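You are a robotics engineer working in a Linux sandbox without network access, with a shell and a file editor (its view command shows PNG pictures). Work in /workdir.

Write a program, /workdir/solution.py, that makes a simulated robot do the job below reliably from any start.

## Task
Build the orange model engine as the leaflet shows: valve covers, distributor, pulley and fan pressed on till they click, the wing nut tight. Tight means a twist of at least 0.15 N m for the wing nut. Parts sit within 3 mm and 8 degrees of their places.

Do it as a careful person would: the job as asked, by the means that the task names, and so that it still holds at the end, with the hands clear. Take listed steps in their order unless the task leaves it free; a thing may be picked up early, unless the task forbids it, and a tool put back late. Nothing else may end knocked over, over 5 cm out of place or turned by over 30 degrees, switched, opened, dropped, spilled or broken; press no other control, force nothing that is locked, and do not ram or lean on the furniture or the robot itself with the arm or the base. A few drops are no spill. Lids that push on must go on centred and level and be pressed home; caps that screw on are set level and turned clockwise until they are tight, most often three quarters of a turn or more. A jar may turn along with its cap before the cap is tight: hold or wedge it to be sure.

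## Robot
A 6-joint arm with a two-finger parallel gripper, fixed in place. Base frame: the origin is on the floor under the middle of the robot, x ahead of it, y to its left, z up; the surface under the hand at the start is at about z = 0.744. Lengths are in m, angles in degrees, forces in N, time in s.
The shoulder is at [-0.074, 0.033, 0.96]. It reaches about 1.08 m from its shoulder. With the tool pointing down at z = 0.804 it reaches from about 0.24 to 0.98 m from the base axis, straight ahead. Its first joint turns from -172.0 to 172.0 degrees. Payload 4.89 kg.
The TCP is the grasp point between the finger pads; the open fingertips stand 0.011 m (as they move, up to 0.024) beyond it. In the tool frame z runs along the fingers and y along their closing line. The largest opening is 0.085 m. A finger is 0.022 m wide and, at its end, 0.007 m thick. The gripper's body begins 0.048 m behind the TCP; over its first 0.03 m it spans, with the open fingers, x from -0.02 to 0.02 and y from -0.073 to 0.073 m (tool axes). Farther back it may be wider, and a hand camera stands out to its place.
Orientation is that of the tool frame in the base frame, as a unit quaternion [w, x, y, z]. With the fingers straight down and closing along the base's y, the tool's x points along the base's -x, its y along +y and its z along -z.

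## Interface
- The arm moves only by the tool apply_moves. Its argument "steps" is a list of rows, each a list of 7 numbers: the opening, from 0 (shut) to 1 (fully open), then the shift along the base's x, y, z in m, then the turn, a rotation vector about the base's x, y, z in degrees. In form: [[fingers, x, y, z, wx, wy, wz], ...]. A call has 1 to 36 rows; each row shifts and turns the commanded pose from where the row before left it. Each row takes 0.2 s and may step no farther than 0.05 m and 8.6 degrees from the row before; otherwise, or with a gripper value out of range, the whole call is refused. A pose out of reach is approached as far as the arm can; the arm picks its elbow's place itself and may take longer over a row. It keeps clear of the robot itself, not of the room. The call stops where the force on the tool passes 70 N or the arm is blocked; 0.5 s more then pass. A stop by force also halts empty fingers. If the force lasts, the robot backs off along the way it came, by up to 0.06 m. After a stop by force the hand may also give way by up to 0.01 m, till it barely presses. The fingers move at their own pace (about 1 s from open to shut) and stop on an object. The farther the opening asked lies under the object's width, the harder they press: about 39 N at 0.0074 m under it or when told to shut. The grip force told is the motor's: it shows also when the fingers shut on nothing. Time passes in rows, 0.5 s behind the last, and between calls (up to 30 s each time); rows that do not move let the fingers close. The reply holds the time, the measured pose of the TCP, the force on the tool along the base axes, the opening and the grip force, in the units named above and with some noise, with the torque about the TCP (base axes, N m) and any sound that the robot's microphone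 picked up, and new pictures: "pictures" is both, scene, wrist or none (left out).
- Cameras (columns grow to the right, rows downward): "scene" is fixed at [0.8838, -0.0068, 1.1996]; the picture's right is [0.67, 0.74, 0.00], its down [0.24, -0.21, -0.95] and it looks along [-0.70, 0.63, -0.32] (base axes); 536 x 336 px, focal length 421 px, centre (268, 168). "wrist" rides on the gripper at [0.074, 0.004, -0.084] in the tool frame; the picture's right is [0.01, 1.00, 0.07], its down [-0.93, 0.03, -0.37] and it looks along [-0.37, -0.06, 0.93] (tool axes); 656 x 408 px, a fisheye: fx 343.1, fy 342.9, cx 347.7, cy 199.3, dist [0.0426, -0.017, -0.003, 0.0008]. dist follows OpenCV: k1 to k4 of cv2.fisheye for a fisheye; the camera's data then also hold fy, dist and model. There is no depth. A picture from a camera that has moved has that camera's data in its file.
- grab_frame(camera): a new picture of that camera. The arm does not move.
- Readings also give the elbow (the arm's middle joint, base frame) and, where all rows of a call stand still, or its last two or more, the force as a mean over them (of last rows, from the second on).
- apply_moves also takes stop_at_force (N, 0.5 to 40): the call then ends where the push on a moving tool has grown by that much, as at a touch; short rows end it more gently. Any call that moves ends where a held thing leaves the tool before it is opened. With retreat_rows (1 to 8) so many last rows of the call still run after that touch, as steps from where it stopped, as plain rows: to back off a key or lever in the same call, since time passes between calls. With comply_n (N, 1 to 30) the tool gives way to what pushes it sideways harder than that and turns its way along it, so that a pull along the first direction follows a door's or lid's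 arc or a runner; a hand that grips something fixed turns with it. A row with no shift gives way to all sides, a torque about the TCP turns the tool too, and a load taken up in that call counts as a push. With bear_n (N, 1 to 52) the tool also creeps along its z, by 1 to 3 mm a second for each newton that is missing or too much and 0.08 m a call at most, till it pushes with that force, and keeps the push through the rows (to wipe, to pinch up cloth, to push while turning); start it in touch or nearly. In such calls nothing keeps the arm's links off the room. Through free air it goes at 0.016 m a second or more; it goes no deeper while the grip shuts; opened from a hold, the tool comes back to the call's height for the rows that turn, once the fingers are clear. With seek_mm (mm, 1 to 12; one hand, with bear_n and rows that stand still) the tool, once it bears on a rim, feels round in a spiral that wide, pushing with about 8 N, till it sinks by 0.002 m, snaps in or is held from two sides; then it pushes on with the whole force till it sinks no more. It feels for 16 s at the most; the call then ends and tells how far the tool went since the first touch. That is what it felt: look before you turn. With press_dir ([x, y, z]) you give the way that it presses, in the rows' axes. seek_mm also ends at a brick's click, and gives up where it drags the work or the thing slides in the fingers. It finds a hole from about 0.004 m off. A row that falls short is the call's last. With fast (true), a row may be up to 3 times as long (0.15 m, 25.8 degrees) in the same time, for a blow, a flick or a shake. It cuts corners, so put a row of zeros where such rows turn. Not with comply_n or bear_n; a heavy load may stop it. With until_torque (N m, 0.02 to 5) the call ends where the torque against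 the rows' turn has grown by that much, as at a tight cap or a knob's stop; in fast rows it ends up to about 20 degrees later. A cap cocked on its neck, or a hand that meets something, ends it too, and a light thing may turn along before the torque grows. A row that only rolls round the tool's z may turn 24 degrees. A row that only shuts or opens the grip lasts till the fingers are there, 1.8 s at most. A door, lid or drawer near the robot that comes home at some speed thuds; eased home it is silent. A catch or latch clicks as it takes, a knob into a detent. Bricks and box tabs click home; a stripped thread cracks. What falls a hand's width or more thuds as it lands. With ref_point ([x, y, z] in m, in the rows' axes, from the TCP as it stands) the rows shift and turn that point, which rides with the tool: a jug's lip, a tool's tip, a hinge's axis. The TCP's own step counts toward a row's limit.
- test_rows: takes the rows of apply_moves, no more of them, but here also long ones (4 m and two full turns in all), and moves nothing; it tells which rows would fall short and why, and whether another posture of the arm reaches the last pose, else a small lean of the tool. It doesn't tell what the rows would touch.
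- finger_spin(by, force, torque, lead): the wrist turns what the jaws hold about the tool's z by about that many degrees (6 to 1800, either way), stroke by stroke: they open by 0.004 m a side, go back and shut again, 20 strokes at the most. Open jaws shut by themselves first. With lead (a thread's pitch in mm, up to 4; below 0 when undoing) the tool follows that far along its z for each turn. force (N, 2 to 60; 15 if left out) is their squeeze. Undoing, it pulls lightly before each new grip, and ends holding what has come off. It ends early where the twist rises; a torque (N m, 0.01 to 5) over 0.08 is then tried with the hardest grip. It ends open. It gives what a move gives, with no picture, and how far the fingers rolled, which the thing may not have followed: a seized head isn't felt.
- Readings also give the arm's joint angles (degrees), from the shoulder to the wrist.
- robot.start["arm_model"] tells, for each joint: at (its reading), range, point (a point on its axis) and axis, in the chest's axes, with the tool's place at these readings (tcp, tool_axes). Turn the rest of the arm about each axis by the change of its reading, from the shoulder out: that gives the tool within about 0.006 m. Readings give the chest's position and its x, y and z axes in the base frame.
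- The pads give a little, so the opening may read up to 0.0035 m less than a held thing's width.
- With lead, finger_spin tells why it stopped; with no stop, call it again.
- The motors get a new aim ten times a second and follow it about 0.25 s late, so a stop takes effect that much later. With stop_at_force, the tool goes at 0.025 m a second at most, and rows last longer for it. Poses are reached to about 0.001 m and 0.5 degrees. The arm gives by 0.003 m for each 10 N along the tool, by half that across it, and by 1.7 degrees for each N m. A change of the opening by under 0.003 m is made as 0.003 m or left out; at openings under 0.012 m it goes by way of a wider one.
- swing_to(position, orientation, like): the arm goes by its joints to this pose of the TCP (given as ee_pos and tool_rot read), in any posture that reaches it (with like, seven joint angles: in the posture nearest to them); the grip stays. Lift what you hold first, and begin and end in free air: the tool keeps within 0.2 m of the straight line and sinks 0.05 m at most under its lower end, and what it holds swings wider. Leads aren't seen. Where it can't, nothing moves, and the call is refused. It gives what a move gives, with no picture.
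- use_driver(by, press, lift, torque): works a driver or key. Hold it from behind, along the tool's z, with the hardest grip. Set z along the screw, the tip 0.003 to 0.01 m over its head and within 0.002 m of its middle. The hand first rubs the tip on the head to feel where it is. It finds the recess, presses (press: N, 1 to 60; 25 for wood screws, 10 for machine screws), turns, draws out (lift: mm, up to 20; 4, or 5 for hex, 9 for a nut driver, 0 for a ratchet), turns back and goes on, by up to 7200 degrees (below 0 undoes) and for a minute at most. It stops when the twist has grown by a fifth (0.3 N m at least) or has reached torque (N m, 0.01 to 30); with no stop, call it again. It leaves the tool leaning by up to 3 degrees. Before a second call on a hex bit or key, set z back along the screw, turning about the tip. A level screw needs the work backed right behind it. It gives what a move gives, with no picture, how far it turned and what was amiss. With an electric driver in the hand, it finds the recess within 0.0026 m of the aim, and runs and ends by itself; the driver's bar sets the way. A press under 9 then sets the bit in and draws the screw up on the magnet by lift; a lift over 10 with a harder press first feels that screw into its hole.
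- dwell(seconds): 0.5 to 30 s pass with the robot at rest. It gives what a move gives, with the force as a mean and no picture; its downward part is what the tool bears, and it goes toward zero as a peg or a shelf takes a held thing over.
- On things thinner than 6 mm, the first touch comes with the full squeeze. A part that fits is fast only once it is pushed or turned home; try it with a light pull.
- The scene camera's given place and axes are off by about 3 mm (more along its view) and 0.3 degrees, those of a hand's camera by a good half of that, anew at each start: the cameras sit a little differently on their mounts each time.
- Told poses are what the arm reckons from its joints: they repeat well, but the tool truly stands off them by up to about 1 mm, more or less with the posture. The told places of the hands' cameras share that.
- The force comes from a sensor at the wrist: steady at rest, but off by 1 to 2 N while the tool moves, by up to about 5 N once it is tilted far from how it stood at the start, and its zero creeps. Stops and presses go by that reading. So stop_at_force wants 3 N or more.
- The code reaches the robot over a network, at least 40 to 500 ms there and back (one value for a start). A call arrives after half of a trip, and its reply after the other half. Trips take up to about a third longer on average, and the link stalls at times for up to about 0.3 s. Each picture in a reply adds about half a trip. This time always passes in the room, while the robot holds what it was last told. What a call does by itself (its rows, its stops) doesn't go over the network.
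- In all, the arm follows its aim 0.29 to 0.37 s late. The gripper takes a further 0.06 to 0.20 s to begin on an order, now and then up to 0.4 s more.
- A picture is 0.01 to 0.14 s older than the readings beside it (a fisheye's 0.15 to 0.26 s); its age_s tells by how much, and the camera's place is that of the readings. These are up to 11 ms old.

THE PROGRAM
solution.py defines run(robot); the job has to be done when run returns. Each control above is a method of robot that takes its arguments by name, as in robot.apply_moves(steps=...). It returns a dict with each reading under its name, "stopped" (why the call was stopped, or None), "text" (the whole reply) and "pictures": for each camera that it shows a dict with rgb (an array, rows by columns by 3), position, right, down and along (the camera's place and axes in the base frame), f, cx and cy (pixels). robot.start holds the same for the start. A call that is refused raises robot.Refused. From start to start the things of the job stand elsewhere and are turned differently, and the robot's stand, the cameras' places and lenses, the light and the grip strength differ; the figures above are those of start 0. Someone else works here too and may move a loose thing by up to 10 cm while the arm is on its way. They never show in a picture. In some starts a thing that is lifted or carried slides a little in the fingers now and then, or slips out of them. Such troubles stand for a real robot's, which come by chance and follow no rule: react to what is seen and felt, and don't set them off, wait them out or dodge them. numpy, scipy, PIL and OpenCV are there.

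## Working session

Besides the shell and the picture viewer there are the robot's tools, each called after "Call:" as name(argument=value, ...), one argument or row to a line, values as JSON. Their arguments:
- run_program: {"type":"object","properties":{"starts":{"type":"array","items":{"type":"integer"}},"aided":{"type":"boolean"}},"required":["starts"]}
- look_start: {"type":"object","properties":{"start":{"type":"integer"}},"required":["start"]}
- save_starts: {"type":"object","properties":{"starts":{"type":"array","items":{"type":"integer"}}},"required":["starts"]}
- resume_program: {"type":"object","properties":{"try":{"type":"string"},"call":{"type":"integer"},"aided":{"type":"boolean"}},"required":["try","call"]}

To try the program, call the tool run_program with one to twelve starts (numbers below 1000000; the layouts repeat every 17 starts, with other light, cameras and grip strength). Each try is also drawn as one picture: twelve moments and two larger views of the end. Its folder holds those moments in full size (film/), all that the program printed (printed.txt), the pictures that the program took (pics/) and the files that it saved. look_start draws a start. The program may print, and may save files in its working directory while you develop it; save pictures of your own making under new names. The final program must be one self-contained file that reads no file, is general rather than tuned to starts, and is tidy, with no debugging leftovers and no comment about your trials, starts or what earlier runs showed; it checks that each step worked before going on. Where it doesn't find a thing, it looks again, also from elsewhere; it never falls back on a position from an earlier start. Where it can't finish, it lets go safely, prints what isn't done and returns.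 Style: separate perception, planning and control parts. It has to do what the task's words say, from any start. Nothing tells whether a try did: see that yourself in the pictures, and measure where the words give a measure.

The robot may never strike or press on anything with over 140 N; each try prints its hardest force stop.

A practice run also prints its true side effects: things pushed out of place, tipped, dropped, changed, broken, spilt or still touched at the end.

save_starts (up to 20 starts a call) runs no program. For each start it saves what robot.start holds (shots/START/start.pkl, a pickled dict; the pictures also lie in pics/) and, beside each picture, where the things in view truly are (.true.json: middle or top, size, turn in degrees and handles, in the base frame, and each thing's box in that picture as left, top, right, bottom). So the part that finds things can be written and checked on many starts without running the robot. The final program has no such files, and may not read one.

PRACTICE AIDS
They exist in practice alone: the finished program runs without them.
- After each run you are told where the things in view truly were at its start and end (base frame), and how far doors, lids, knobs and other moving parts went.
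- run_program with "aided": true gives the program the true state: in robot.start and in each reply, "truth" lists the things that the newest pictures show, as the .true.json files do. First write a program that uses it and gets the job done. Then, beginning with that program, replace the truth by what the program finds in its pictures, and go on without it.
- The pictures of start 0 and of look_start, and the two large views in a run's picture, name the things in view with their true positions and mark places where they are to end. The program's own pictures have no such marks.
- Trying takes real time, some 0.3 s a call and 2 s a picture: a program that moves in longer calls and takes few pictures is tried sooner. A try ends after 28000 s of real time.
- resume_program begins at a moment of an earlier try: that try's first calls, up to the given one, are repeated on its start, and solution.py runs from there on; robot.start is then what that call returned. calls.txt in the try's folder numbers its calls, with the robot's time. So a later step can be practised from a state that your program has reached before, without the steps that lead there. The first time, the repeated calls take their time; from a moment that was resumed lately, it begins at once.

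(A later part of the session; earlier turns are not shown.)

```bash
cd /workdir && cat src/70_job.py
```

```text
class Fitter:
    """Takes the parts from the table and puts them on the engine."""

    ATTEMPTS = 24
    PITCH = 0.8 * MM
    TIGHT = 0.3   # N m

    def __init__(self, arm, bench):
        self.arm, self.bench = arm, bench
        self.load = None   # the held part, in the tool's frame
        self.unsure = False

    def attempt(self, action, part):
        """Tries one action on a part. After an unforeseen touch, it looks anew where the loose parts lie."""
        mark(self, part)  #DEV
        try:
            if self.unsure:
                self.bench.take_stock(self.bench.look_around())
                self.unsure = False
            action(part)
        except Setback as setback:
            note('SETBACK', part.kind.name, setback)  #DEV
            print(f'{part.kind.name}: {setback}')
            self.unsure |= isinstance(setback, Blocked)

    def install(self, part):
        self.arm.kinematics.shunned.clear()
        for _ in range(self.ATTEMPTS):
            if not part.fixed:
                fix = self.press if part.step.fixing == 'click' else self.reseat
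                self.attempt(fix if part.mounted else self.handle, part)
        if not part.fixed:
            raise Failure(f'the {part.kind.name} does not go on')

    def handle(self, part):
        """Mounts a loose part, or brings it to where it can be gripped for mounting."""
        bench, step = self.bench, part.step
        bench.locate(part)
        plan = plan_handling(bench.space(part), step, part.body, bench.seat(step), bench.places(), part.just_laid)
        part.just_laid = False
        if plan is None:
            self.make_room(part)
            raise Setback('the hand cannot get at it')
        action, how = plan
        note('plan', action, *([] if action == 'shove' else [round(how.cost, 1), 'lean', round(angle_between(how.source.tool[:3, 2], -Z)), round(angle_between(how.target.tool[:3, 2], -Z)), 'tilt', round(angle_between(how.target.part[:3, 2], Z))]))  #DEV
        if action == 'shove':
            self.shove(part, how)
        else:
            self.carry(part, how, action == 'mount')

    def make_room(self, part):
        """Lays the nearest other loose part aside."""
        near = [(-gap(other.body, part.body, 0.07), other) for other in self.bench.parts
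                if other is not part and other.body and not other.mounted]
        for other in leaders([pair for pair in near if pair[0] > -0.07], 1):
            self.lay_aside(other)

    def clear_alley(self):
        """Fetches what lies behind the engine while the bare block still leaves room for the hand."""
        for part in self.bench.parts:
            for _ in range(3):
                if part.body and behind_engine(self.bench.engine, part.body):
                    self.attempt(self.lay_aside, part)

    def lay_aside(self, part):
        self.bench.locate(part)
        space, rest = self.bench.space(part), part.kind.rests[rest_of(part.kind, part.body)]
        transfer = plan_laying(space, part.kind, part.body, rest, free_spots(space, self.bench.places()))
        note('aside', part.kind.name, transfer and round(transfer.cost, 1))  #DEV
        if transfer:
            self.carry(part, transfer, False)

    def shove(self, part, shove):
        arm, over = self.arm, shift(0.04 * Z)
        self.bench.travel(over @ shove.tool, grip=0.0)
        if not arm.creep(shove.tool):
            arm.creep(shift(shove.stroke) @ shove.tool)
            part.body = part.body.at(shift((arm.tool - shove.tool)[:3, 3] * [1, 1, 0]) @ part.body.T)
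        arm.follow([[shift(-3 * MM * unit(shove.stroke)) @ arm.tool], [over @ arm.tool]], 0.01)

    def carry(self, part, transfer, to_seat):
        """Takes a lying part to its seat or to another place on the table."""
        try:
            self.grasp(part, transfer)
            self.arm.follow([[shift(transfer.source.away) @ self.arm.tool]], 0.015)
            self.measure_load()
            if to_seat:
                self.put_on(part, transfer.target, self.line_up(part, transfer))
            else:
                self.lay_down(part, transfer.target)
                part.just_laid = True
        finally:
            self.put_back(part, transfer.source)

    def reseat(self, part):
        """Grips a part that sits on the stud but is not home, and puts it on anew."""
        transfer = plan_regrip(self.bench.space(part), part.kind, part.body)
        if transfer is None:
            raise Setback('the hand cannot get at it')
        try:
            self.grasp(part, transfer)
            seats = alike(part.kind, self.bench.seat(part.step), part.kind.pinches[0])
            seat = min(seats, key=lambda T: np.linalg.norm(rotvec_between(T, transfer.target.part)))
            if part.step.fixing == 'screw':
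                seat = seat @ turn(rotvec_between(seat, transfer.target.part)[2] * Z)
            self.put_on(part, transfer.target, seat)
        except Setback:
            self.release(transfer.target)
            self.bench.check_seat(part)
            raise

    def put_back(self, part, berth):
        """After a setback: puts back what is still held, or notes where it was lost."""
        arm, bench = self.arm, self.bench
        try:
            if self.load:
                arm.rest()
            if self.load and arm.gripping:
                self.lay_down(part, berth)
        finally:
            if self.load:
                place, seat = middle(self.load.at(arm.tool @ self.load.T)), bench.seat(part.step)
                lying = resting(part.kind, part.kind.rests[0], self.load.scale)
                part.body = lying.at(shift((*place[:2], bench.engine.T[2, 3])) @ lying.T)
                self.release(berth._replace(away=0.03 * Z))
                if np.linalg.norm(apply(inverse(seat), place)[:2]) < 0.01:
                    bench.check_seat(part)

    def grasp(self, part, transfer):
        arm, bench, source = self.arm, self.bench, transfer.source
        bench.travel(shift(source.away) @ source.tool, grip=source.opening)
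        view, others = arm.look(), bench.bodies(part)
        sure, body = find_again(part.kind, part.body.at(source.part), view, others)
        note('pregrasp', part.kind.name, round(sure, 2), mm(middle(body) - middle(part.body)), body=body, view=view)  #DEV
        confirmed = np.linalg.norm(middle(part.body) - part.missed_at) < 3 * MM
        if len(expected_edges(body, view, others)[0]) > 20 and sure < 0.17 and not confirmed:
            part.missed_at = middle(part.body)
            raise Setback('it has been moved')
        part.body = body
        swing = rotvec_between(source.part, body.T)[2] if part.kind.period or abs(body.T[2, 2]) < 0.9 else 0
        tool = pose((turn(swing * Z) @ source.tool)[:3, :3], apply(body.T, inverse(transfer.hold)[:3, 3]))
        blocked = arm.creep(tool) and np.linalg.norm(arm.tool[:3, 3] - tool[:3, 3]) > 2 * MM
        if not blocked:
            arm.set_grip(0.0)
        note('grip', blocked, mm(arm.tool[:3, 3] - tool[:3, 3]), mm(transfer.width), mm(arm.opening), arm.reply['grasp_force'], arm.force)  #DEV
        if blocked or not arm.gripping or abs(arm.opening - transfer.width) > 3 * MM:
            arm.kinematics.shun(source.tool)
            self.release(source)
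            raise Blocked('the fingers did not get hold of it')
        self.load, part.body, part.mounted = body.at(inverse(arm.tool) @ body.T), None, False

    def release(self, berth):
        self.load = None
        self.arm.set_grip(berth.opening)
        self.arm.follow([[shift(berth.away) @ self.arm.tool]], 0.01)

    def lay_down(self, part, berth):
        arm, tool = self.arm, berth.part @ inverse(self.load.T)
        if self.bench.space().room_along([tool], berth.opening) < -1 * MM:
            tool = berth.tool
        self.bench.travel(shift(berth.away) @ tool, self.load)
        if not arm.creep(shift(2 * MM * Z) @ tool, 5, 3 * MM):
            arm.creep(shift(-2 * MM * Z) @ tool, 3, 1 * MM)
        note('laid', mm(arm.tool[:3, 3] - tool[:3, 3]))  #DEV
        if arm.tool[2, 3] - tool[2, 3] > 8 * MM:
            arm.follow([[shift(berth.away) @ tool]], 0.01)
            raise Blocked('something lies where it was to go')
        part.body = self.load.at(arm.tool @ self.load.T)
        self.release(berth)

    def measure_load(self):
        """Looks how the part lies in the fingers, and returns the view."""
        view = self.arm.look()
        if not self.arm.gripping:
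            raise Setback('it slipped out of the fingers')
        support, load = find_in_hand(self.load, view, [])
        note('load', _name(load).split()[-1], find_in_hand.all, mm(middle(load) - middle(self.load)), np.round(rotvec_between(self.load.T, load.T), 1), body=load.at(view.tool @ load.T), view=view)  #DEV
        if support > 0.25:
            self.load = load
        return view

    def line_up(self, part, transfer):
        """Brings the held part over its pegs, and returns the pose in which it would be home."""
        arm, bench, step = self.arm, self.bench, part.step
        twist = inverse(bench.seat(step)) @ transfer.target.part
        off = shift((step.peg + 5) * MM * bench.engine.scale * Z)
        bench.travel(transfer.target.part @ off @ shift(0.01 * Z) @ inverse(self.load.T), self.load)
        view = self.measure_load()
        others = bench.bodies()[1:] + [self.load.at(view.tool @ self.load.T)]
        engine = fit(bench.engine, [view], (1, 1, 0.5, 0.15, 0.15, 0.3), shift(bench.seat(step)[:3, 3]), others=others)
        note('engine', round(edge_support(engine, view, others)[0], 2), mm(apply(inverse(bench.seat(step)), bench.seat(step, engine)[:3, 3])), np.round(rotvec_between(bench.engine.T, engine.T), 2), body=engine, view=view)  #DEV
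        seat = bench.seat(step, engine) @ twist
        arm.creep(seat @ off @ inverse(self.load.T))
        return seat

    def put_on(self, part, berth, seat):
        """Slides the held part on, fixes it as far as the grip allows, lets go and checks it."""
        mark(self, part, berth, seat)  #DEV
        arm, fixing, clicks = self.arm, part.step.fixing, self.arm.clicks
        self.slide_on(part, seat, arm.rest())
        done = self.tighten(seat) if fixing == 'screw' else fixing == 'rest' or arm.clicks > clicks
        part.body, part.mounted, part.fixed = self.load.at(seat), True, done
        self.release(berth)
        self.bench.check_seat(part)

    def gap(self, seat):
        """How far the held part still is from home."""
        return (inverse(seat) @ self.arm.tool @ self.load.T)[2, 3]

    def slide_on(self, part, seat, idle):
        """Feels the held part onto its pegs, then pushes a push fit home or feels a loose fit onto its dowels."""
        arm, fixing, clicks = self.arm, part.step.fixing, self.arm.clicks
        peg = part.step.peg * MM * self.load.scale
        on = self.feel(seat, feeling_pattern(False, part.kind is COVER), peg - 2 * MM)
        if on and fixing == 'rest':
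            on = self.feel(seat, feeling_pattern(True, bool(part.kind.period)), 3 * MM)
        if on and fixing == 'click' and arm.clicks == clicks:
            arm.push(-seat[:3, 2], idle, 25, self.gap(seat) + 4 * MM)
            on = arm.clicks > clicks or self.gap(seat) < 3 * MM
        arm.ease(idle)
        if not on:
            arm.creep(shift((peg + 0.012 - self.gap(seat)) * seat[:3, 2]) @ arm.tool, 25)
            raise Setback('it does not slide on')

    def feel(self, seat, pattern, depth):
        """Tries the pattern's moves till the part is seen and felt to be within this depth of home."""
        for count, move in enumerate(pattern, 1):
            if self.gap(seat) < depth:
                break
            self.peck(seat @ move)
            if self.gap(seat) < depth or count % 7 == 2:
                self.measure_load()
        return self.gap(seat) < depth

    def peck(self, seat):
        arm, gap = self.arm, self.gap(seat)
        up = shift(1.5 * MM * seat[:3, 2]) @ arm.tool
        arm.send(arm.rows([up, seat @ shift((gap + 1.5 * MM) * Z) @ inverse(self.load.T)]))
        arm.creep(seat @ shift(-4 * MM * Z) @ inverse(self.load.T), 6, 2 * MM)
        note('peck', mm((inverse(seat) @ arm.tool @ self.load.T)[:3, 3]), seat[:3, :3].T @ arm.force, bool(arm.reply['stopped']), arm.reply.get('heard'))  #DEV

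    def press(self, part):
        """Presses a part that sits on its pegs with the shut fingertips, till it clicks."""
        arm, axis, clicks = self.arm, self.bench.seat(part.step)[:3, 2], self.arm.clicks
        tool = plan_pressing(self.bench.space(part), part.body.at(self.bench.seat(part.step)))
        if tool is None:
            raise Setback('the fingers cannot get at it')
        self.bench.travel(shift(0.02 * axis) @ tool, grip=0.0)
        idle = arm.rest()
        arm.creep(shift(-2 * MM * axis) @ tool, 5, 3 * MM)
        if arm.clicks == clicks:
            arm.push(-axis, idle, 52, 8 * MM)
        arm.ease(idle)
        part.fixed = arm.clicks > clicks
        arm.follow([[shift(0.04 * axis) @ tool]], 0.01)
        arm.set_grip(0.05)
        self.bench.check_seat(part)

    def tighten(self, seat):
        """Turns the held nut clockwise, half a turn with each grip. Tells whether it became tight."""
        arm, start, idle = self.arm, self.arm.tool, self.arm.torque[2]
        centre, room = (start @ self.load.T)[:3, 3], max(self.gap(seat), 0)
        end = 70 - arm.kinematics.solve(start, care=0)[-1]
        angle = sunk = 0.0

        def stroke(degrees, sinking, **options):
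            shares = np.linspace(0, 1, int(abs(degrees) / 7) + 2)[1:]
            poses = [shift(-(sunk + share * sinking) * Z) @ about(centre, -(angle + share * degrees) * Z) @ start
                     for share in shares]
            return arm.send(arm.rows(poses, swing=8.4), **options)

        for _ in range(24):
            sinking = np.clip(self.PITCH * self.load.scale * (end - angle) / 360, 0, room - sunk)
            if end > angle and stroke(end - angle, sinking, until_torque=0.1):
                for _ in range(12):
                    arm.send([arm.row(rotvec=-4 * Z)] + [arm.row()] * 2)
                    note('twist', arm.torque[2], idle, mm(arm.opening), arm.reply.get('heard'))  #DEV
                    if arm.torque[2] - idle > self.TIGHT:
                        return True
            note('screw', mm(self.gap(seat)), arm.force, arm.torque[2], mm(arm.opening), arm.reply.get('heard'))  #DEV
            sunk += sinking
            angle = end + arm.kinematics.solve(arm.tool, care=0)[-1] - 70
            arm.set_grip(0.042)
            stroke(-180 * (angle > end - 45), 0)
            angle -= 180 * (angle > end - 45)
            arm.set_grip(0.0)
            if not arm.gripping:
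                raise Setback('it is no longer between the fingers')
        return False


def run(robot):
    arm = Arm(robot)
    bench = Bench(arm)
    fitter = Fitter(arm, bench)
    try:
        bench.find_engine()
        bench.survey()
        mark(fitter)  #DEV
        fitter.clear_alley()
        for part in bench.parts:
            fitter.install(part)
    except (Failure, Setback, robot.Refused) as reason:
        print(f'Stopped: {reason}.')
    arm.withdraw()
    undone = [part.kind.name for part in bench.parts if not part.fixed]
    print('Not done: ' + ', '.join(undone) if undone else 'The engine is built.')
```

```bash
cd /workdir && cat src/62_bench.py src/10_geometry.py src/50_kin.py; cat tmp/r_one.py tmp/r_all.py; cat dev/nut.py tmp/o7.py dev/ed.py dev/build.py
```

```text
class Part:
    """A part of the kit and where it was seen last; the body is None while its place is not known."""

    def __init__(self, step):
        self.step, self.kind = step, step.kind
        self.body = None
        self.missed_at = np.inf
        self.just_laid = self.mounted = self.fixed = False


class Bench:
    """What is known of the things on the table, and the looks that keep it up to date."""

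    TABLE = 0.744
    # Where the camera looks to and from, in the engine's frame, and how the hand is turned.
    SURVEY = [((-0.21, -0.02, 0), (-0.21, -0.05, 0.31), 90), ((-0.04, 0.06, 0.03), (-0.13, 0.08, 0.31), 20),
              ((-0.01, -0.02, 0.09), (-0.11, -0.14, 0.29), 45), ((0, -0.08, 0.04), (0, -0.17, 0.27), 90),
              ((0.01, -0.02, 0.09), (0.11, -0.14, 0.29), 135), ((0.04, 0.06, 0.03), (0.13, 0.08, 0.31), 160),
              ((0.18, 0, 0), (0.19, -0.04, 0.31), 90)]

    def __init__(self, arm):
        self.arm = arm
        self.parts = [Part(step) for step in STEPS]
        self.engine = self.leaflet = self.wrist = None
        self.views = []

    def bodies(self, without=None):
        return [self.engine] + [part.body for part in self.parts if part.body and part is not without]

    def space(self, without=None):
        """The room for the arm. It keeps out of the neighbouring work, which begins beside the mat."""
        loose = [part.body for part in self.parts if part.body and without in (None, part)]
        left = min([-0.3] + [apply(inverse(self.engine.T), middle(body))[0] - 0.045 for body in loose])
        neighbours = Body(NEIGHBOURS, self.engine.T @ shift(left * X))
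        return Space(self.arm.kinematics, self.wrist, self.engine.T[2, 3],
                     self.bodies(without) + [self.leaflet, neighbours])

    def seat(self, step, engine=None):
        engine = engine or self.engine
        return engine.T @ pose(step.seat[:3, :3], step.seat[:3, 3] * MM * engine.scale)

    def places(self):
        """Places on the mat where a part may be laid down."""
        return apply(self.engine.T, grid(0.02, 0.18 * X, 0.06 * Y) - 0.06 * Y)

    def travel(self, goal, load=None, grip=None):
        if grip is not None:
            self.arm.set_grip(grip)
        legs = self.arm.first_open(self.space().ways(self.arm.tool, goal, self.arm.opening, load))
        if legs is None:
            self.arm.kinematics.shun(goal)
            self.arm.creep(self.arm.kinematics.ascent(self.arm.tool, 0.03)[0])
            raise NoWay('there is no free way')
        self.arm.follow(legs)

    def look_at(self, target, distance, yaw, direction=Z, clear=True):
        """A view of the target, or None where the camera cannot get one."""
        for _ in range(3):
            tool = viewpoint(self.space(), self.arm.mount, target, distance, yaw, self.arm.opening, direction, clear)
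            if tool is None:
                break
            with contextlib.suppress(NoWay):
                self.travel(tool)
                return self.arm.look()
        return None

    def find_engine(self):
        arm, start = self.arm, self.arm.robot.start
        spots = [spot_engine(view, self.TABLE) for view in (View(start['pictures']['scene']), arm.view(start))]
        self.wrist = wrist_shape(arm.mount)
        overhead = Space(arm.kinematics, self.wrist, self.TABLE + 0.27, [])
        sweep = [0.7 * turn((heading(arm.tool[:3, 3]) + a) * Z)[:3, 0] + self.TABLE * Z
                 for a in (0, -25, -50, -75, 25, 50)]
        for place in leaders(spots, 2) + sweep:
            outward = unit(place * [1, 1, 0])
            tool = aimed(arm.mount, place - 0.1 * outward + 0.43 * Z, place + 0.05 * Z, outward)
            legs = arm.first_open(overhead.ways(arm.tool, tool, arm.opening))
            if legs:
                arm.follow(legs)
                self.views = [arm.look()]
                support, engine = match_engine(self.views[0], place)
                if support > 0.48:
                    self.engine, self.leaflet = engine, Body(LEAFLET, engine.T @ shift((0.4, 0.11, 0)))
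                    return
        raise Failure('the engine was not found')

    def look_around(self, aside=0 * X):
        """Views of all that lies round the engine; aside shifts the camera from its usual places."""
        engine, views = self.engine.T, []
        self.arm.set_grip(WIDEST)
        for target, eye, yaw in self.SURVEY:
            place = apply(engine, target)
            line = apply(engine, eye + aside) - place
            views.append(self.look_at(place, np.linalg.norm(line), heading(engine[:3, 0]) + yaw, line, False))
        return [view for view in views if view]

    def survey(self):
        """Measures the engine, the camera's true mount and the leaflet, and finds the parts."""
        self.views += self.look_around()
        told, slack = self.views[0].T, (20, 20, 20, 0, 0, 5)
        engine = fit(self.engine, self.views, slack, reaches=(8, 6, 4, 3), scale_slack=5)
        self.engine = fit(engine, self.views, slack, scale_slack=5, camera_slack=(2, 2, 3, 0.4, 0.4, 0.4))
        self.arm.correction = self.arm.correction @ inverse(told) @ self.views[0].T
        self.leaflet = find_leaflet(self.views, self.engine)
        self.take_stock(self.views)

    def take_stock(self, views):
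        """Finds the loose parts that clearly lie as before or as usual, the large ones first."""
        loose = {part: part.body for part in self.parts if not part.mounted}
        for part in loose:
            part.body = None
        for part in sorted(loose, key=lambda part: -np.ptp(part.kind.shape.bounds, axis=0).max()):
            found = self.search(part, views, part.kind.rests[:1], [loose[part]] if loose[part] else [])
            if found and found[0][0] > 0.26:
                part.body = found[0][1]
            note('stock', part.kind.name, [round(s, 2) for s, _ in found[:2]], body=part.body)  #DEV

    def search(self, part, views, rests, guesses=()):
        plan = Plan(views, self.engine.T, (-0.46, 0.32), (-0.21, 0.22), self.bodies(), [self.leaflet])
        return find_parts(part.kind, rests, plan, self.engine.scale, self.bodies(), guesses, 8)

    def inspect(self, part, guess):
        """Looks closely for a loose part near the guess, from above and from two sides. Tells whether it is there."""
        part.body, views = guess, []
        for leans, least in (((0,), 0.2), ((0.8, -0.8), 0.3)):
            place, axes = middle(part.body), part.body.T[:3, :3].T
            across = unit(axes[0 if abs(axes[2, 2]) > 0.9 else 2] * [1, 1, 0])
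            if not part.kind.period and abs(axes[2, 2]) > 0.9 or not views:
                across = np.cross(Z, unit(place * [1, 1, 0]))
            yaw = heading(place) + (heading(across) - heading(place)) % 180 - 90
            views += filter(None, (self.look_at(place, 0.17, yaw, Z + lean * across) for lean in leans))
            others, reach = self.bodies(part), both(0.12 if len(leans) == 1 else 0.065)
            plan = Plan(views, shift((*place[:2], self.engine.T[2, 3])), reach, reach, others, [self.leaflet])
            found = views and recognise(part.kind, plan, others, part.body)
            part.body = found[0][1] if found and found[0][0] > least else None
            note('inspect', part.kind.name, len(views), [(round(s, 2), round(angle_between(b.T[:3, 2], Z))) for s, b in found[:1] + [x for x in found if angle_between(x[1].T[:3, 2], found[0][1].T[:3, 2]) > 30][:1]], body=found and found[0][1], view=views and views[-1])  #DEV
            if part.body is None:
                return False
        return True

    def locate(self, part):
        """Finds a loose part wherever it is now, and measures how it lies."""
        self.arm.set_grip(WIDEST)
        if part.body and self.inspect(part, part.body):
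            return
        for aside in (0 * X, (-0.12, 0.02, 0.06), (0.06, -0.06, -0.05)):
            around = self.look_around(np.array(aside))
            self.take_stock(around)
            part.body = None
            guesses = distinct(self.search(part, around, part.kind.rests), 3, 0.03)
            if any(self.inspect(part, guess) for guess in guesses):
                return
        raise Failure(f'the {part.kind.name} was not found')

    def check_seat(self, part):
        """A part is mounted only if it is seen on its pegs; to be fixed without a click it has to be seen home."""
        home, others, views = Body(part.kind.shape, self.seat(part.step), self.engine.scale), self.bodies(part), []
        place, axis, front = middle(home), home.T[:3, 2], -self.engine.T[:3, 1]
        sides = [axis + 0.6 * Z + 0.8 * (front + side * np.cross(Z, front)) for side in (-1, 1)]
        part.body = home
        for side in [None] + sides:
            view = self.arm.look() if side is None else self.look_at(place, 0.17, heading(-side), side, False)
            views += filter(None, [view])
            sure, body = find_on_seat(part.step, home, views, others)
            note('seated', part.kind.name, part.fixed, round(sure, 2), mm(apply(inverse(home.T), body.T[:3, 3])), np.round(rotvec_between(home.T, body.T), 1), body=body, view=views[-1])  #DEV
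            out = (body.T - home.T)[:3, 3] @ axis
            if sure > 0.35 and (out < 2 * MM or part.step.fixing == 'click'):
                break
        part.mounted = sure > 0.2
        part.fixed = part.fixed and part.mounted and (out < 3 * MM or part.step.fixing == 'click')
        twist = turn(heading((inverse(home.T) @ body.T)[:3, 0]) * Z)
        part.body = home.at(home.T @ twist @ shift(out * Z * (not part.fixed))) if part.mounted else None
import contextlib
import functools
import itertools
from typing import NamedTuple

import cv2
import numpy as np
from scipy import ndimage
from scipy.spatial import ConvexHull, cKDTree
from scipy.spatial.transform import Rotation

MM = 0.001
X, Y, Z = np.eye(3)


# ======================================================================================
# Geometry: poses are 4 x 4 matrices, lengths in m, angles in degrees
# ======================================================================================

def unit(v):
    v = np.asarray(v, float)
    return v / (np.linalg.norm(v, axis=-1, keepdims=True) + 1e-12)


def pose(rotation=np.eye(3), position=(0, 0, 0)):
    T = np.eye(4)
    T[:3, :3], T[:3, 3] = rotation, position
    return T


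def shift(v):
    return pose(position=v)


def turn(rotvec):
    return pose(Rotation.from_rotvec(rotvec, degrees=True).as_matrix())


def inverse(T):
    return pose(T[:3, :3].T, -T[:3, :3].T @ T[:3, 3])


def apply(T, points):
    return np.asarray(points, float) @ T[:3, :3].T + T[:3, 3]


def about(point, rotvec):
    """A turn about an axis through a point."""
    return shift(point) @ turn(rotvec) @ shift(-np.asarray(point, float))


def rotvec_between(A, B):
    return Rotation.from_matrix(B[:3, :3] @ A[:3, :3].T).as_rotvec(degrees=True)


def angle_between(a, b):
    return float(np.degrees(np.arccos(np.clip(unit(a) @ unit(b), -1, 1))))


def heading(v):
    return float(np.degrees(np.arctan2(v[1], v[0])))


# ======================================================================================
# Planning: reach, clearance, grips and ways
# ======================================================================================

def downward(yaw, lean=0.0):
    """The hand pointing down with its camera behind it as it faces the yaw; it leans to point ahead."""
    return turn(yaw * Z) @ turn((180 - lean) * Y)


class Kinematics:
    """The arm's joints for a pose of the tool, in the posture that it starts in."""

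    def __init__(self, start):
        model = start['arm_model']
        chest = pose(np.array(start['chest axes'], float).T, start['chest position'])
        used = np.linalg.norm(model['axis'], axis=1) > 0.5
        self.home, self.limits = np.array(model['at'])[used], np.array(model['range'])[used]
        self.points = apply(chest, model['point'])[used]
        self.axes = unit(np.array(model['axis'])[used] @ chest[:3, :3].T)
        self.tool = chest @ pose(Rotation.from_matrix(np.array(model['tool_axes']).T).as_matrix(), model['tcp'])
        self.shunned = []

    def forward(self, joints):
        """The tool's pose, and a point on and the direction of each joint's axis."""
        T, points, axes = np.eye(4), [], []
        turns = Rotation.from_rotvec(self.axes * (joints - self.home)[:, None], degrees=True).as_matrix()
        for point, axis, rotation in zip(self.points, self.axes, turns):
            points.append(apply(T, point))
            axes.append(T[:3, :3] @ axis)
            T = T @ pose(rotation, point - rotation @ point)
        return T @ self.tool, np.array(points), np.array(axes)

    def allows(self, joints, care):
        """Whether the arm keeps clear of its limits and of itself; care scales the margins."""
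        inside = np.all((joints > self.limits[:, 0] + 5 * care) & (joints < self.limits[:, 1] - 5 * care))
        bent = joints[2] > 16 * care and 22 * care < joints[4] < 143 - 5 * care
        shunned = any(np.abs(joints - other).max() < 8 * care for other in self.shunned)
        return inside and bent and not shunned and STAND.distance(self.links(joints)).min() > 0.062 + 0.016 * care

    def solve(self, tool, near=None, care=1.0):
        """The joint angles for the pose, or None where it is out of reach."""
        joints = self.home.copy() if near is None else near.copy()
        if near is None:
            joints[0] += heading(tool[:3, 3] - self.points[0]) - heading(self.tool[:3, 3] - self.points[0])
            roll = (inverse(self.forward(joints)[0]) @ tool)[:2, :2]
            joints[-1] += np.degrees(np.arctan2(roll[1, 0] - roll[0, 1], np.trace(roll)))
        for _ in range(25):
            now, points, axes = self.forward(joints)
            error = np.r_[tool[:3, 3] - now[:3, 3], 0.3 * np.radians(rotvec_between(now, tool))]
            if np.linalg.norm(error) < 0.2 * MM:
                joints[-1] = (joints[-1] + 180) % 360 - 180
                return joints if not care or self.allows(joints, care) else None
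            jacobian = np.vstack([np.cross(axes, now[:3, 3] - points).T, 0.3 * axes.T])
            step = np.degrees(np.linalg.solve(jacobian.T @ jacobian + 1e-5 * np.eye(6), jacobian.T @ error))
            joints += step * min(1, 25 / np.abs(step).max())
        return None

    def shun(self, tool):
        """Keeps the next plans away from a pose to which no way was found."""
        joints = self.solve(tool, care=0)
        self.shunned = self.shunned[-3:] + [joints] * (joints is not None)

    def ascent(self, tool, height):
        """Poses that lead up by this height, and toward the robot where the arm is too short to go straight up."""
        poses, inward = [], -5 * MM * unit(tool[:3, 3] * [1, 1, 0])
        count = int(np.ceil(height / 0.035))
        for _ in range(count):
            tool = shift(height / count * Z) @ tool
            nearer = (shift(k * inward) @ tool for k in range(10))
            tool = next((T for T in nearer if self.solve(T, care=0.6) is not None), tool)
            poses.append(tool)
        return poses

    def links(self, joints):
        """Points along the middle of the arm, from above the shoulder to the wrist."""
        _, points, axes = self.forward(joints)
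        flange = points[4] + axes[4] * ((points[5] - points[4]) @ axes[4])
        corners = [points[1], points[2] + points[1] - points[0], *points[2:5], flange]
        return np.concatenate([np.linspace(a, b, 8) for a, b in zip(corners, corners[1:])])[3:]
def resumed(fitter,part,*extra):
    fitter.ATTEMPTS=7; fitter.install(part); print('done')
def resumed(fitter,*extra):
    try:
        for part in fitter.bench.parts: fitter.install(part)
    except Failure as e: print('Stopped',e)
    fitter.arm.withdraw(); print([p.kind.name for p in fitter.bench.parts if not p.fixed])
exec(open('/workdir/dev/off.py').read())
import os
for r in sorted(glob.glob('/workdir/runs/'+sys.argv[1])):
    if not os.path.exists(r+'/dev.pkl'): continue
    D=pickle.load(open(r+'/dev.pkl','rb')); L={e['call']:e for e in D['log']}
    sc=[n['call'] for n in D['notes'] if n['text'].split()[1] in('screw','twist')]
    if not sc: continue
    def nut(cs):
        for c in cs:
            for t in (L[c].get('truth') or []) if L[c].get('pictures') else []:
                if t['name']=='wing nut': return np.array(t['centre']),c
    try: (a,ca),(b,cb)=nut(range(sc[0],min(L)-1,-1)),nut(range(sc[-1],max(L)+1))
    except TypeError: continue
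    s=D['marks'][0]['engine'][3]; turned=sum(L[c]['joint angles'][-1]-L[c-1]['joint angles'][-1] for c in range(sc[0],sc[-1]+1) if L[c]['opening']<0.02 and L[c-1]['opening']<0.02)
    tip=lambda c,n:mm(L[c]['ee_pos'][2]-fingertip(0.0135)-(n[2]-7.4*MM*s))
    F=np.array([L[c]['wrist_force'] for c in range(sc[0],sc[-1]+1)])
    print(r[14:],'sc %.2f dz %.1f turns %.1f pitch/sc %.2f'%(s,1000*(a-b)[2],turned/360,1000*(a-b)[2]/turned*360/s),'tip',tip(ca,a),tip(sc[-1],b),'off',mm(np.array(L[sc[-1]]['ee_pos'])-b)[:2],'Fxy %.0f Fz %.0f %.0f'%(np.hypot(*F[:,:2].T).max(),F[:,2].min(),F[:,2].max()),'twists',sum('twist' in n['text'] for n in D['notes']),'minopen',mm(min(L[c]['opening'] for c in sc)))
exec(open('/workdir/dev/off.py').read())
D=pickle.load(open('/workdir/runs/%s/dev.pkl'%sys.argv[1],'rb')); a,b=map(int,sys.argv[2:4]); L={e['call']:e for e in D['log']}
p0=np.array(L[a]['ee_pos']); cmd=np.zeros(3)
for c in range(a+1,b):
    e=L[c]; s=np.array(e['kw']['steps']); cmd+=s[:,1:4].sum(0); w,x,y,z=e['tool_rot']; R=Rotation.from_quat([x,y,z,w]).as_matrix()
    print(c,len(s),'cmd',mm(cmd),'meas',mm(e['ee_pos']-p0),'tilt',np.round(np.degrees(R[:2,2]),1),'j6',round(e['joint angles'][-1]),'F',np.round(e['wrist_force']),mm(e['opening']),(e['stopped'] or '')[:20])
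print(L[b-1]['text'][:600])
def sub(f,a,b,n=1):
    f='/workdir/'+f; s=open(f).read(); assert a in s,(f,a); assert n==0 or s.count(a)==n,(f,a,s.count(a)); open(f,'w').write(s.replace(a,b))
def cut(f,a,b,new):
    """replace from marker a up to (not including) marker b (None: the end)"""
    f='/workdir/'+f; s=open(f).read(); i=s.index(a); j=len(s) if b is None else s.index(b,i+1); open(f,'w').write(s[:i]+new+s[j:])
# build.py [final] [-v] [resume RUN CALL FILE]
import sys,glob,pickle,base64,zlib,re
a=sys.argv[1:]
s=''.join(open(f).read() for f in sorted(glob.glob('/workdir/src/*.py')))
if 'final' in a: s=''.join(l for l in s.splitlines(True) if not l.rstrip().endswith('#DEV'))
else:
    s+=open('/workdir/dev/wrap.py').read()+'VERBOSE=%s\nSTATE=None\n'%('-v' in a)
    if 'resume' in a:
        run,call,f=a[a.index('resume')+1:][:3]
        m=[m for m in pickle.load(open('/workdir/runs/%s/dev.pkl'%run,'rb'))['marks'] if m['call']==int(call)][-1]
        s+='STATE=pickle.loads(zlib.decompress(base64.b64decode(%r)))\n'%base64.b64encode(zlib.compress(pickle.dumps(m)))+open(f).read()
    if 'extra' in a: s+=open(a[a.index('extra')+1]).read()
compile(s,'solution.py','exec'); open('/workdir/solution.py','w').write(s); print(len(s.splitlines()),'lines')
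```

```bash
cd /workdir && cat src/24_kinds.py; grep -n "def fingertip" -A12 src/*.py; grep -n "def feeling_pattern" -A25 src/*.py; grep -n "def downward" -A8 src/*.py; ls
```

```text
def manifold_shape():
    shape = Shape().box(both(17), both(36), (0, 16)).bore(2.8, 0, 16)
    for side in (-1, 1):
        shape.bore(2.4, 26 * side, 16).lathe([(2, 15), (2, 21)], shift(11 * side * Y))
        shape.spot(on_top(11 * side, 18), 3, 'marked').spot(underneath(11 * side), 3, 'plain')
    return shape


def distributor_shape():
    shape = Shape(0.9).lathe([(7.7, 0), (8.5, 0.8), (8.5, 11.2)]).lathe([(6, 11), (6, 21)]).hole(2.9, underneath(0))
    shape.lathe([(8.3, 20), (9.5, 21.2), (9.5, 32.8), (8.3, 34)])
    return shape.lathe([(7.5, 33.5), (7.5, 37.5)], edges=False)


def cover_shape():
    shape = Shape(1.5).box(both(13), both(48), (0, 7)).box(both(12.5), both(47.4), (7, 16), bevel=3.1)
    for y in (-18, -6, 6, 18):
        shape.spot(on_top(y, 16.5), 5, 'marked').spot(underneath(y), 5, 'plain')
    shape.hole(2.8, underneath(-30)).hole(2.8, underneath(30))
    return shape.box(both(8.5), both(41), (15.5, 17), edges=False)


def pulley_shape():
    shape = Shape(0.9).lathe([(14.2, 0), (14.2, 14)])
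    shape.hole(4, on_top(0, 15)).spot(on_top(0, 15), 2.5, 'lighter')
    return shape.hole(2.9, underneath(0)).spot(underneath(0), 2.2, 'darker')


def fan_shape():
    shape = Shape().lathe([(9, 0), (9, 25), (8, 26)]).spot(on_top(0, 26), 4, 'plain')
    for k in range(6):
        shape.box((6, 25.4), both(5.5), both(0.5), shift(13 * Z) @ turn(60 * k * Z) @ turn(20 * X))
    return shape.hole(2.9, underneath(0)).spot(underneath(0), 4, 'marked')


def carburetor_shape():
    shape = Shape(1.0).box(both(15), both(16), (0, 22)).bore(2.8, 0, 22)
    for side in (-1, 1):
        shape.bore(2.4, 11 * side, 22).box(both(12), (16 * side, 23 * side), (5, 19), bevel=2)
        screw = shift((16.5 * side, 0, 8)) @ turn(90 * side * Y)
        shape.hole(3.5, screw).spot(screw, 2.2, 'lighter')
    return shape


def cleaner_shape():
    shape = Shape().lathe([(29, 14.5), (29, 17)]).lathe([(29, 0), (29, 2.5)]).bore(2.8, 0, 17)
    return shape.lathe([(27.5, 1), (27.5, 16)], edges=False)


def nut_shape():
    shape = Shape(0.7).lathe([(6.9, 0), (6.9, 6.9)]).bore(2.6, 0, 6.9)
    for side in (np.eye(4), turn(180 * Z)):
        shape.prism([(4, 1), (14.3, 7.8), (15.1, 14.8), (9, 14.7), (4, 6)], both(1.6), side)
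    return shape


class Pinch(NamedTuple):
    """Two opposite faces of a part that the pads can hold; they close along the frame's y."""
    frame: np.ndarray
    width: float
    xs: tuple
    zs: tuple


class Kind(NamedTuple):
    """A kind of part. Its frame lies in the middle of the face that goes on first."""
    name: str
    shape: Shape
    tints: list          # colours, each with the solids that have it
    period: int          # the turn about z that leaves it the same; 0 if it is round
    rests: list          # the turns in which it can lie, the usual one first
    pinches: list        # the ways to hold it for mounting
    spares: list         # further ways to hold it, to lay it down anew
    bare: float          # the fingers keep this far from its bottom while they mount it
    leans: tuple         # angles between the fingers and its axis, the best one first


class Step(NamedTuple):
    """A step of the leaflet."""
    kind: Kind
    seat: np.ndarray     # in the engine's frame, in mm; the part goes on against its z
    peg: float           # the length of the pegs or the stud that it slides onto
    fixing: str


def face_pinches(height, half_x, half_y):
    """The pinches across a part's bottom and top."""
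    return [Pinch(shift(height / 2 * Z) @ turn(a * X), height, both(half_x), both(half_y)) for a in both(90)]


STEEL, CHROME, BLACK, YELLOW = ([(tint, slice(None))] for tint in ('steel', 'chrome', 'black', 'yellow'))
TWO_TONE = [('steel', slice(2)), ('blue', slice(2, None))]
UPRIGHT, UPSIDE_DOWN, ON_SIDE, ON_END = np.eye(4), turn(180 * Y), turn(90 * Y), turn(90 * X)
ALONG, ACROSS = np.eye(4), turn(90 * Z)
STRAIGHT = (0, 15, -15, 30, -30, 45, -45)
SLANTED = (45, 35, 55, 25, 65, -45, -35, -55, -25, -65)

MANIFOLD = Kind('intake manifold', manifold_shape(), STEEL, 180,
                [UPRIGHT, ON_END, ON_SIDE, turn(163 * Y), UPSIDE_DOWN],
                [Pinch(ACROSS, 34, both(36), (0, 16))],
                [Pinch(ALONG, 72, both(16), (0, 16)), *face_pinches(16, 16, 36)],
                7.5, STRAIGHT)
DISTRIBUTOR = Kind('distributor', distributor_shape(), TWO_TONE, 0,
                   [turn(87 * Y), UPRIGHT, UPSIDE_DOWN],
                   [Pinch(ACROSS, 19, (0, 0), (21, 33))],
                   [Pinch(ACROSS, 17, (0, 0), (1, 11)), *face_pinches(34, 6, 6)],
                   10, (60, 70, -45, -60, 80, -75, -35))
COVER = Kind('valve cover', cover_shape(), BLACK, 180,
             [UPRIGHT, ON_END, ON_SIDE, UPSIDE_DOWN],
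             [Pinch(ACROSS, 26, both(48), (0, 14))],
             face_pinches(16, 10, 44),
             3.0, STRAIGHT)
PULLEY = Kind('pulley', pulley_shape(), YELLOW, 0,
              [UPRIGHT, ON_SIDE, UPSIDE_DOWN],
              [Pinch(ACROSS, 30, (0, 0), (1, 13))],
              face_pinches(14, 10, 10),
              1.5, SLANTED)
FAN = Kind('fan', fan_shape(), YELLOW, 60,
           [UPRIGHT, turn(38 * X), turn(72 * X), turn(142 * X), UPSIDE_DOWN],
           [Pinch(turn(a * Z), 18, (0, 0), (16, 26)) for a in range(0, 60, 15)],
           [Pinch(turn(a * Z), 18, (0, 0), (0, 10)) for a in range(0, 60, 15)],
           16.5, SLANTED)
CARBURETOR = Kind('carburetor', carburetor_shape(), YELLOW, 180,
                  [UPRIGHT, ON_SIDE, ON_END, UPSIDE_DOWN],
                  [Pinch(ACROSS, 30, both(16), (0, 22))],
                  [Pinch(ALONG, 46, both(10), (7, 17))],
                  6, STRAIGHT)
CLEANER = Kind('air cleaner', cleaner_shape(), CHROME, 0,
               [UPRIGHT, ON_SIDE],
               [Pinch(ACROSS, 58, (0, 0), (0, 17))],
               face_pinches(17, 20, 20),
               2.5, STRAIGHT)
NUT = Kind('wing nut', nut_shape(), YELLOW, 180,
           [UPRIGHT, turn(33 * X), turn(125 * X), ON_END, UPSIDE_DOWN],
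           [Pinch(ALONG, 13.8, (0, 0), (0, 7))],
           [Pinch(ALONG, 3.2, both(14), (9, 15)), Pinch(ACROSS, 30, both(2), (7, 15))],
           1.5, (0,))

STEPS = [Step(MANIFOLD, STUD @ shift(DECK * Z), STUD_TOP - DECK, 'rest'),
         Step(DISTRIBUTOR, DISTRIBUTOR_SEAT, 8, 'click'),
         Step(COVER, BANKS[0], 5, 'click'),
         Step(COVER, BANKS[1], 5, 'click'),
         Step(PULLEY, CRANK, 8, 'click'),
         Step(FAN, PUMP, 8, 'click'),
         Step(CARBURETOR, STUD @ shift(120 * Z), STUD_TOP - 120, 'rest'),
         Step(CLEANER, STUD @ shift(142 * Z), STUD_TOP - 142, 'rest'),
         Step(NUT, STUD @ shift(159 * Z), STUD_TOP - 159, 'screw')]
src/22_models.py:32:def fingertip(opening):
src/22_models.py-33-    """How far the fingertips stand beyond the TCP: the fingers swing on links."""
src/22_models.py-34-    return np.sqrt((57.15 * MM) ** 2 - (opening / 2 - 5 * MM) ** 2) - 32.4 * MM
src/22_models.py-35-
src/22_models.py-36-
src/22_models.py-37-@functools.lru_cache(maxsize=None)
src/22_models.py-38-def finger_shapes(opening_mm):
src/22_models.py-39-    """The fingers' ends and their links, at this opening."""
src/22_models.py-40-    half, tip = opening_mm / 2, fingertip(opening_mm * MM) / MM
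src/22_models.py-41-    crank = np.radians(39 - 0.54 * opening_mm)
src/22_models.py-42-    knuckles = [(30.6 + 31.7 * np.cos(crank), -83.5 + 31.7 * np.sin(crank)), (half + 25.5, tip - 51), (36, -86)]
src/22_models.py-43-    outer = [(y + 6.5 * np.cos(a), z + 6.5 * np.sin(a)) for y, z in knuckles for a in np.arange(8) * np.pi / 4]
src/22_models.py-44-    inner = [(half + 1, tip - 39), (half + 14, tip - 39), (half + 14, tip - 49), (19, -80), (7, -80), (7, -70)]
src/54_grips.py:312:def feeling_pattern(threaded, keyed):
src/54_grips.py-313-    """Small moves of a part in its seat's frame that may let it drop onto its pegs, the likeliest first."""
src/54_grips.py-314-    twists = [turn(sign * a * Z) for a in (1.2, 2.4, 3.6, 5) for sign in both(1)] * keyed
src/54_grips.py-315-    rings = [[shift(ring * 1.0 * MM * turn(a * Z)[:3, 0]) for a in np.arange(0, 360, 60 / ring)] for ring in (1, 2, 3)]
src/54_grips.py-316-    if threaded:
src/54_grips.py-317-        return [np.eye(4)] + twists + rings[0]
src/54_grips.py-318-    return [np.eye(4)] * 2 + rings[0] + twists[:2] + rings[1] + rings[2]
src/50_kin.py:7:def downward(yaw, lean=0.0):
src/50_kin.py-8-    """The hand pointing down with its camera behind it as it faces the yaw; it leans to point ahead."""
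src/50_kin.py-9-    return turn(yaw * Z) @ turn((180 - lean) * Y)
src/50_kin.py-10-
src/50_kin.py-11-
src/50_kin.py-12-class Kinematics:
src/50_kin.py-13-    """The arm's joints for a pose of the tool, in the posture that it starts in."""
src/50_kin.py-14-
src/50_kin.py-15-    def __init__(self, start):
dev
pics
runs
shots
solution.py
src
start0
tmp
```

```bash
cd /workdir && ls runs | tail -30; python dev/nut.py '02[89]*'; python dev/nut.py '03*'; python tmp/o7.py 030_start106 399 470
```

```text
026_start14
026_start15
026_start3
026_start30
026_start6
026_start9
027_start35
027_start36
027_start39
027_start42
027_start47
027_start55
028_start44
028_start45
028_start47
028_start50
029_start102
029_start103
029_start104
029_start105
029_start106
029_start107
029_start108
029_start109
029_start110
029_start111
030_start106
030_start112
031_start106
032_start106
028_start44 sc 0.96 dz 5.0 turns 6.6 pitch/sc 0.79 tip 1.0 1.6 off [ 2.2 -1.8] Fxy 15 Fz -4 1 twists 23 minopen 12.0
028_start45 sc 1.06 dz 6.0 turns 6.4 pitch/sc 0.88 tip 1.9 4.0 off [0.7 0.9] Fxy 11 Fz -4 16 twists 23 minopen 3.0
028_start47 sc 0.92 dz 4.0 turns 5.6 pitch/sc 0.77 tip 2.1 1.9 off [ 0.1 -0.2] Fxy 19 Fz -1 3 twists 18 minopen 11.0
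028_start50 sc 0.97 dz 4.0 turns 5.1 pitch/sc 0.81 tip 0.6 1.5 off [-2.1  0.8] Fxy 9 Fz -2 1 twists 11 minopen 12.1
030_start106 sc 1.07 dz 6.0 turns 6.9 pitch/sc 0.81 tip 1.5 1.7 off [0.1 0.5] Fxy 4 Fz -3 -0 twists 8 minopen 13.2
030_start112 sc 0.96 dz 5.0 turns 6.6 pitch/sc 0.79 tip 1.1 1.1 off [0.3 0.4] Fxy 4 Fz -3 1 twists 9 minopen 11.6
400 2 cmd [0. 0. 0.] meas [0. 0. 0.] tilt [0.6 0.1] j6 -11 F [ 0.  1. -1.] 84.7 Traceback (most recent call last):
  File "/workdir/tmp/o7.py", line 5, in <module>
    e=L[c]; s=np.array(e['kw']['steps']); cmd+=s[:,1:4].sum(0); w,x,y,z=e['tool_rot']; R=Rotation.from_quat([x,y,z,w]).as_matrix()
                                                                        ~^^^^^^^^^^^^
KeyError: 'tool_rot'
```

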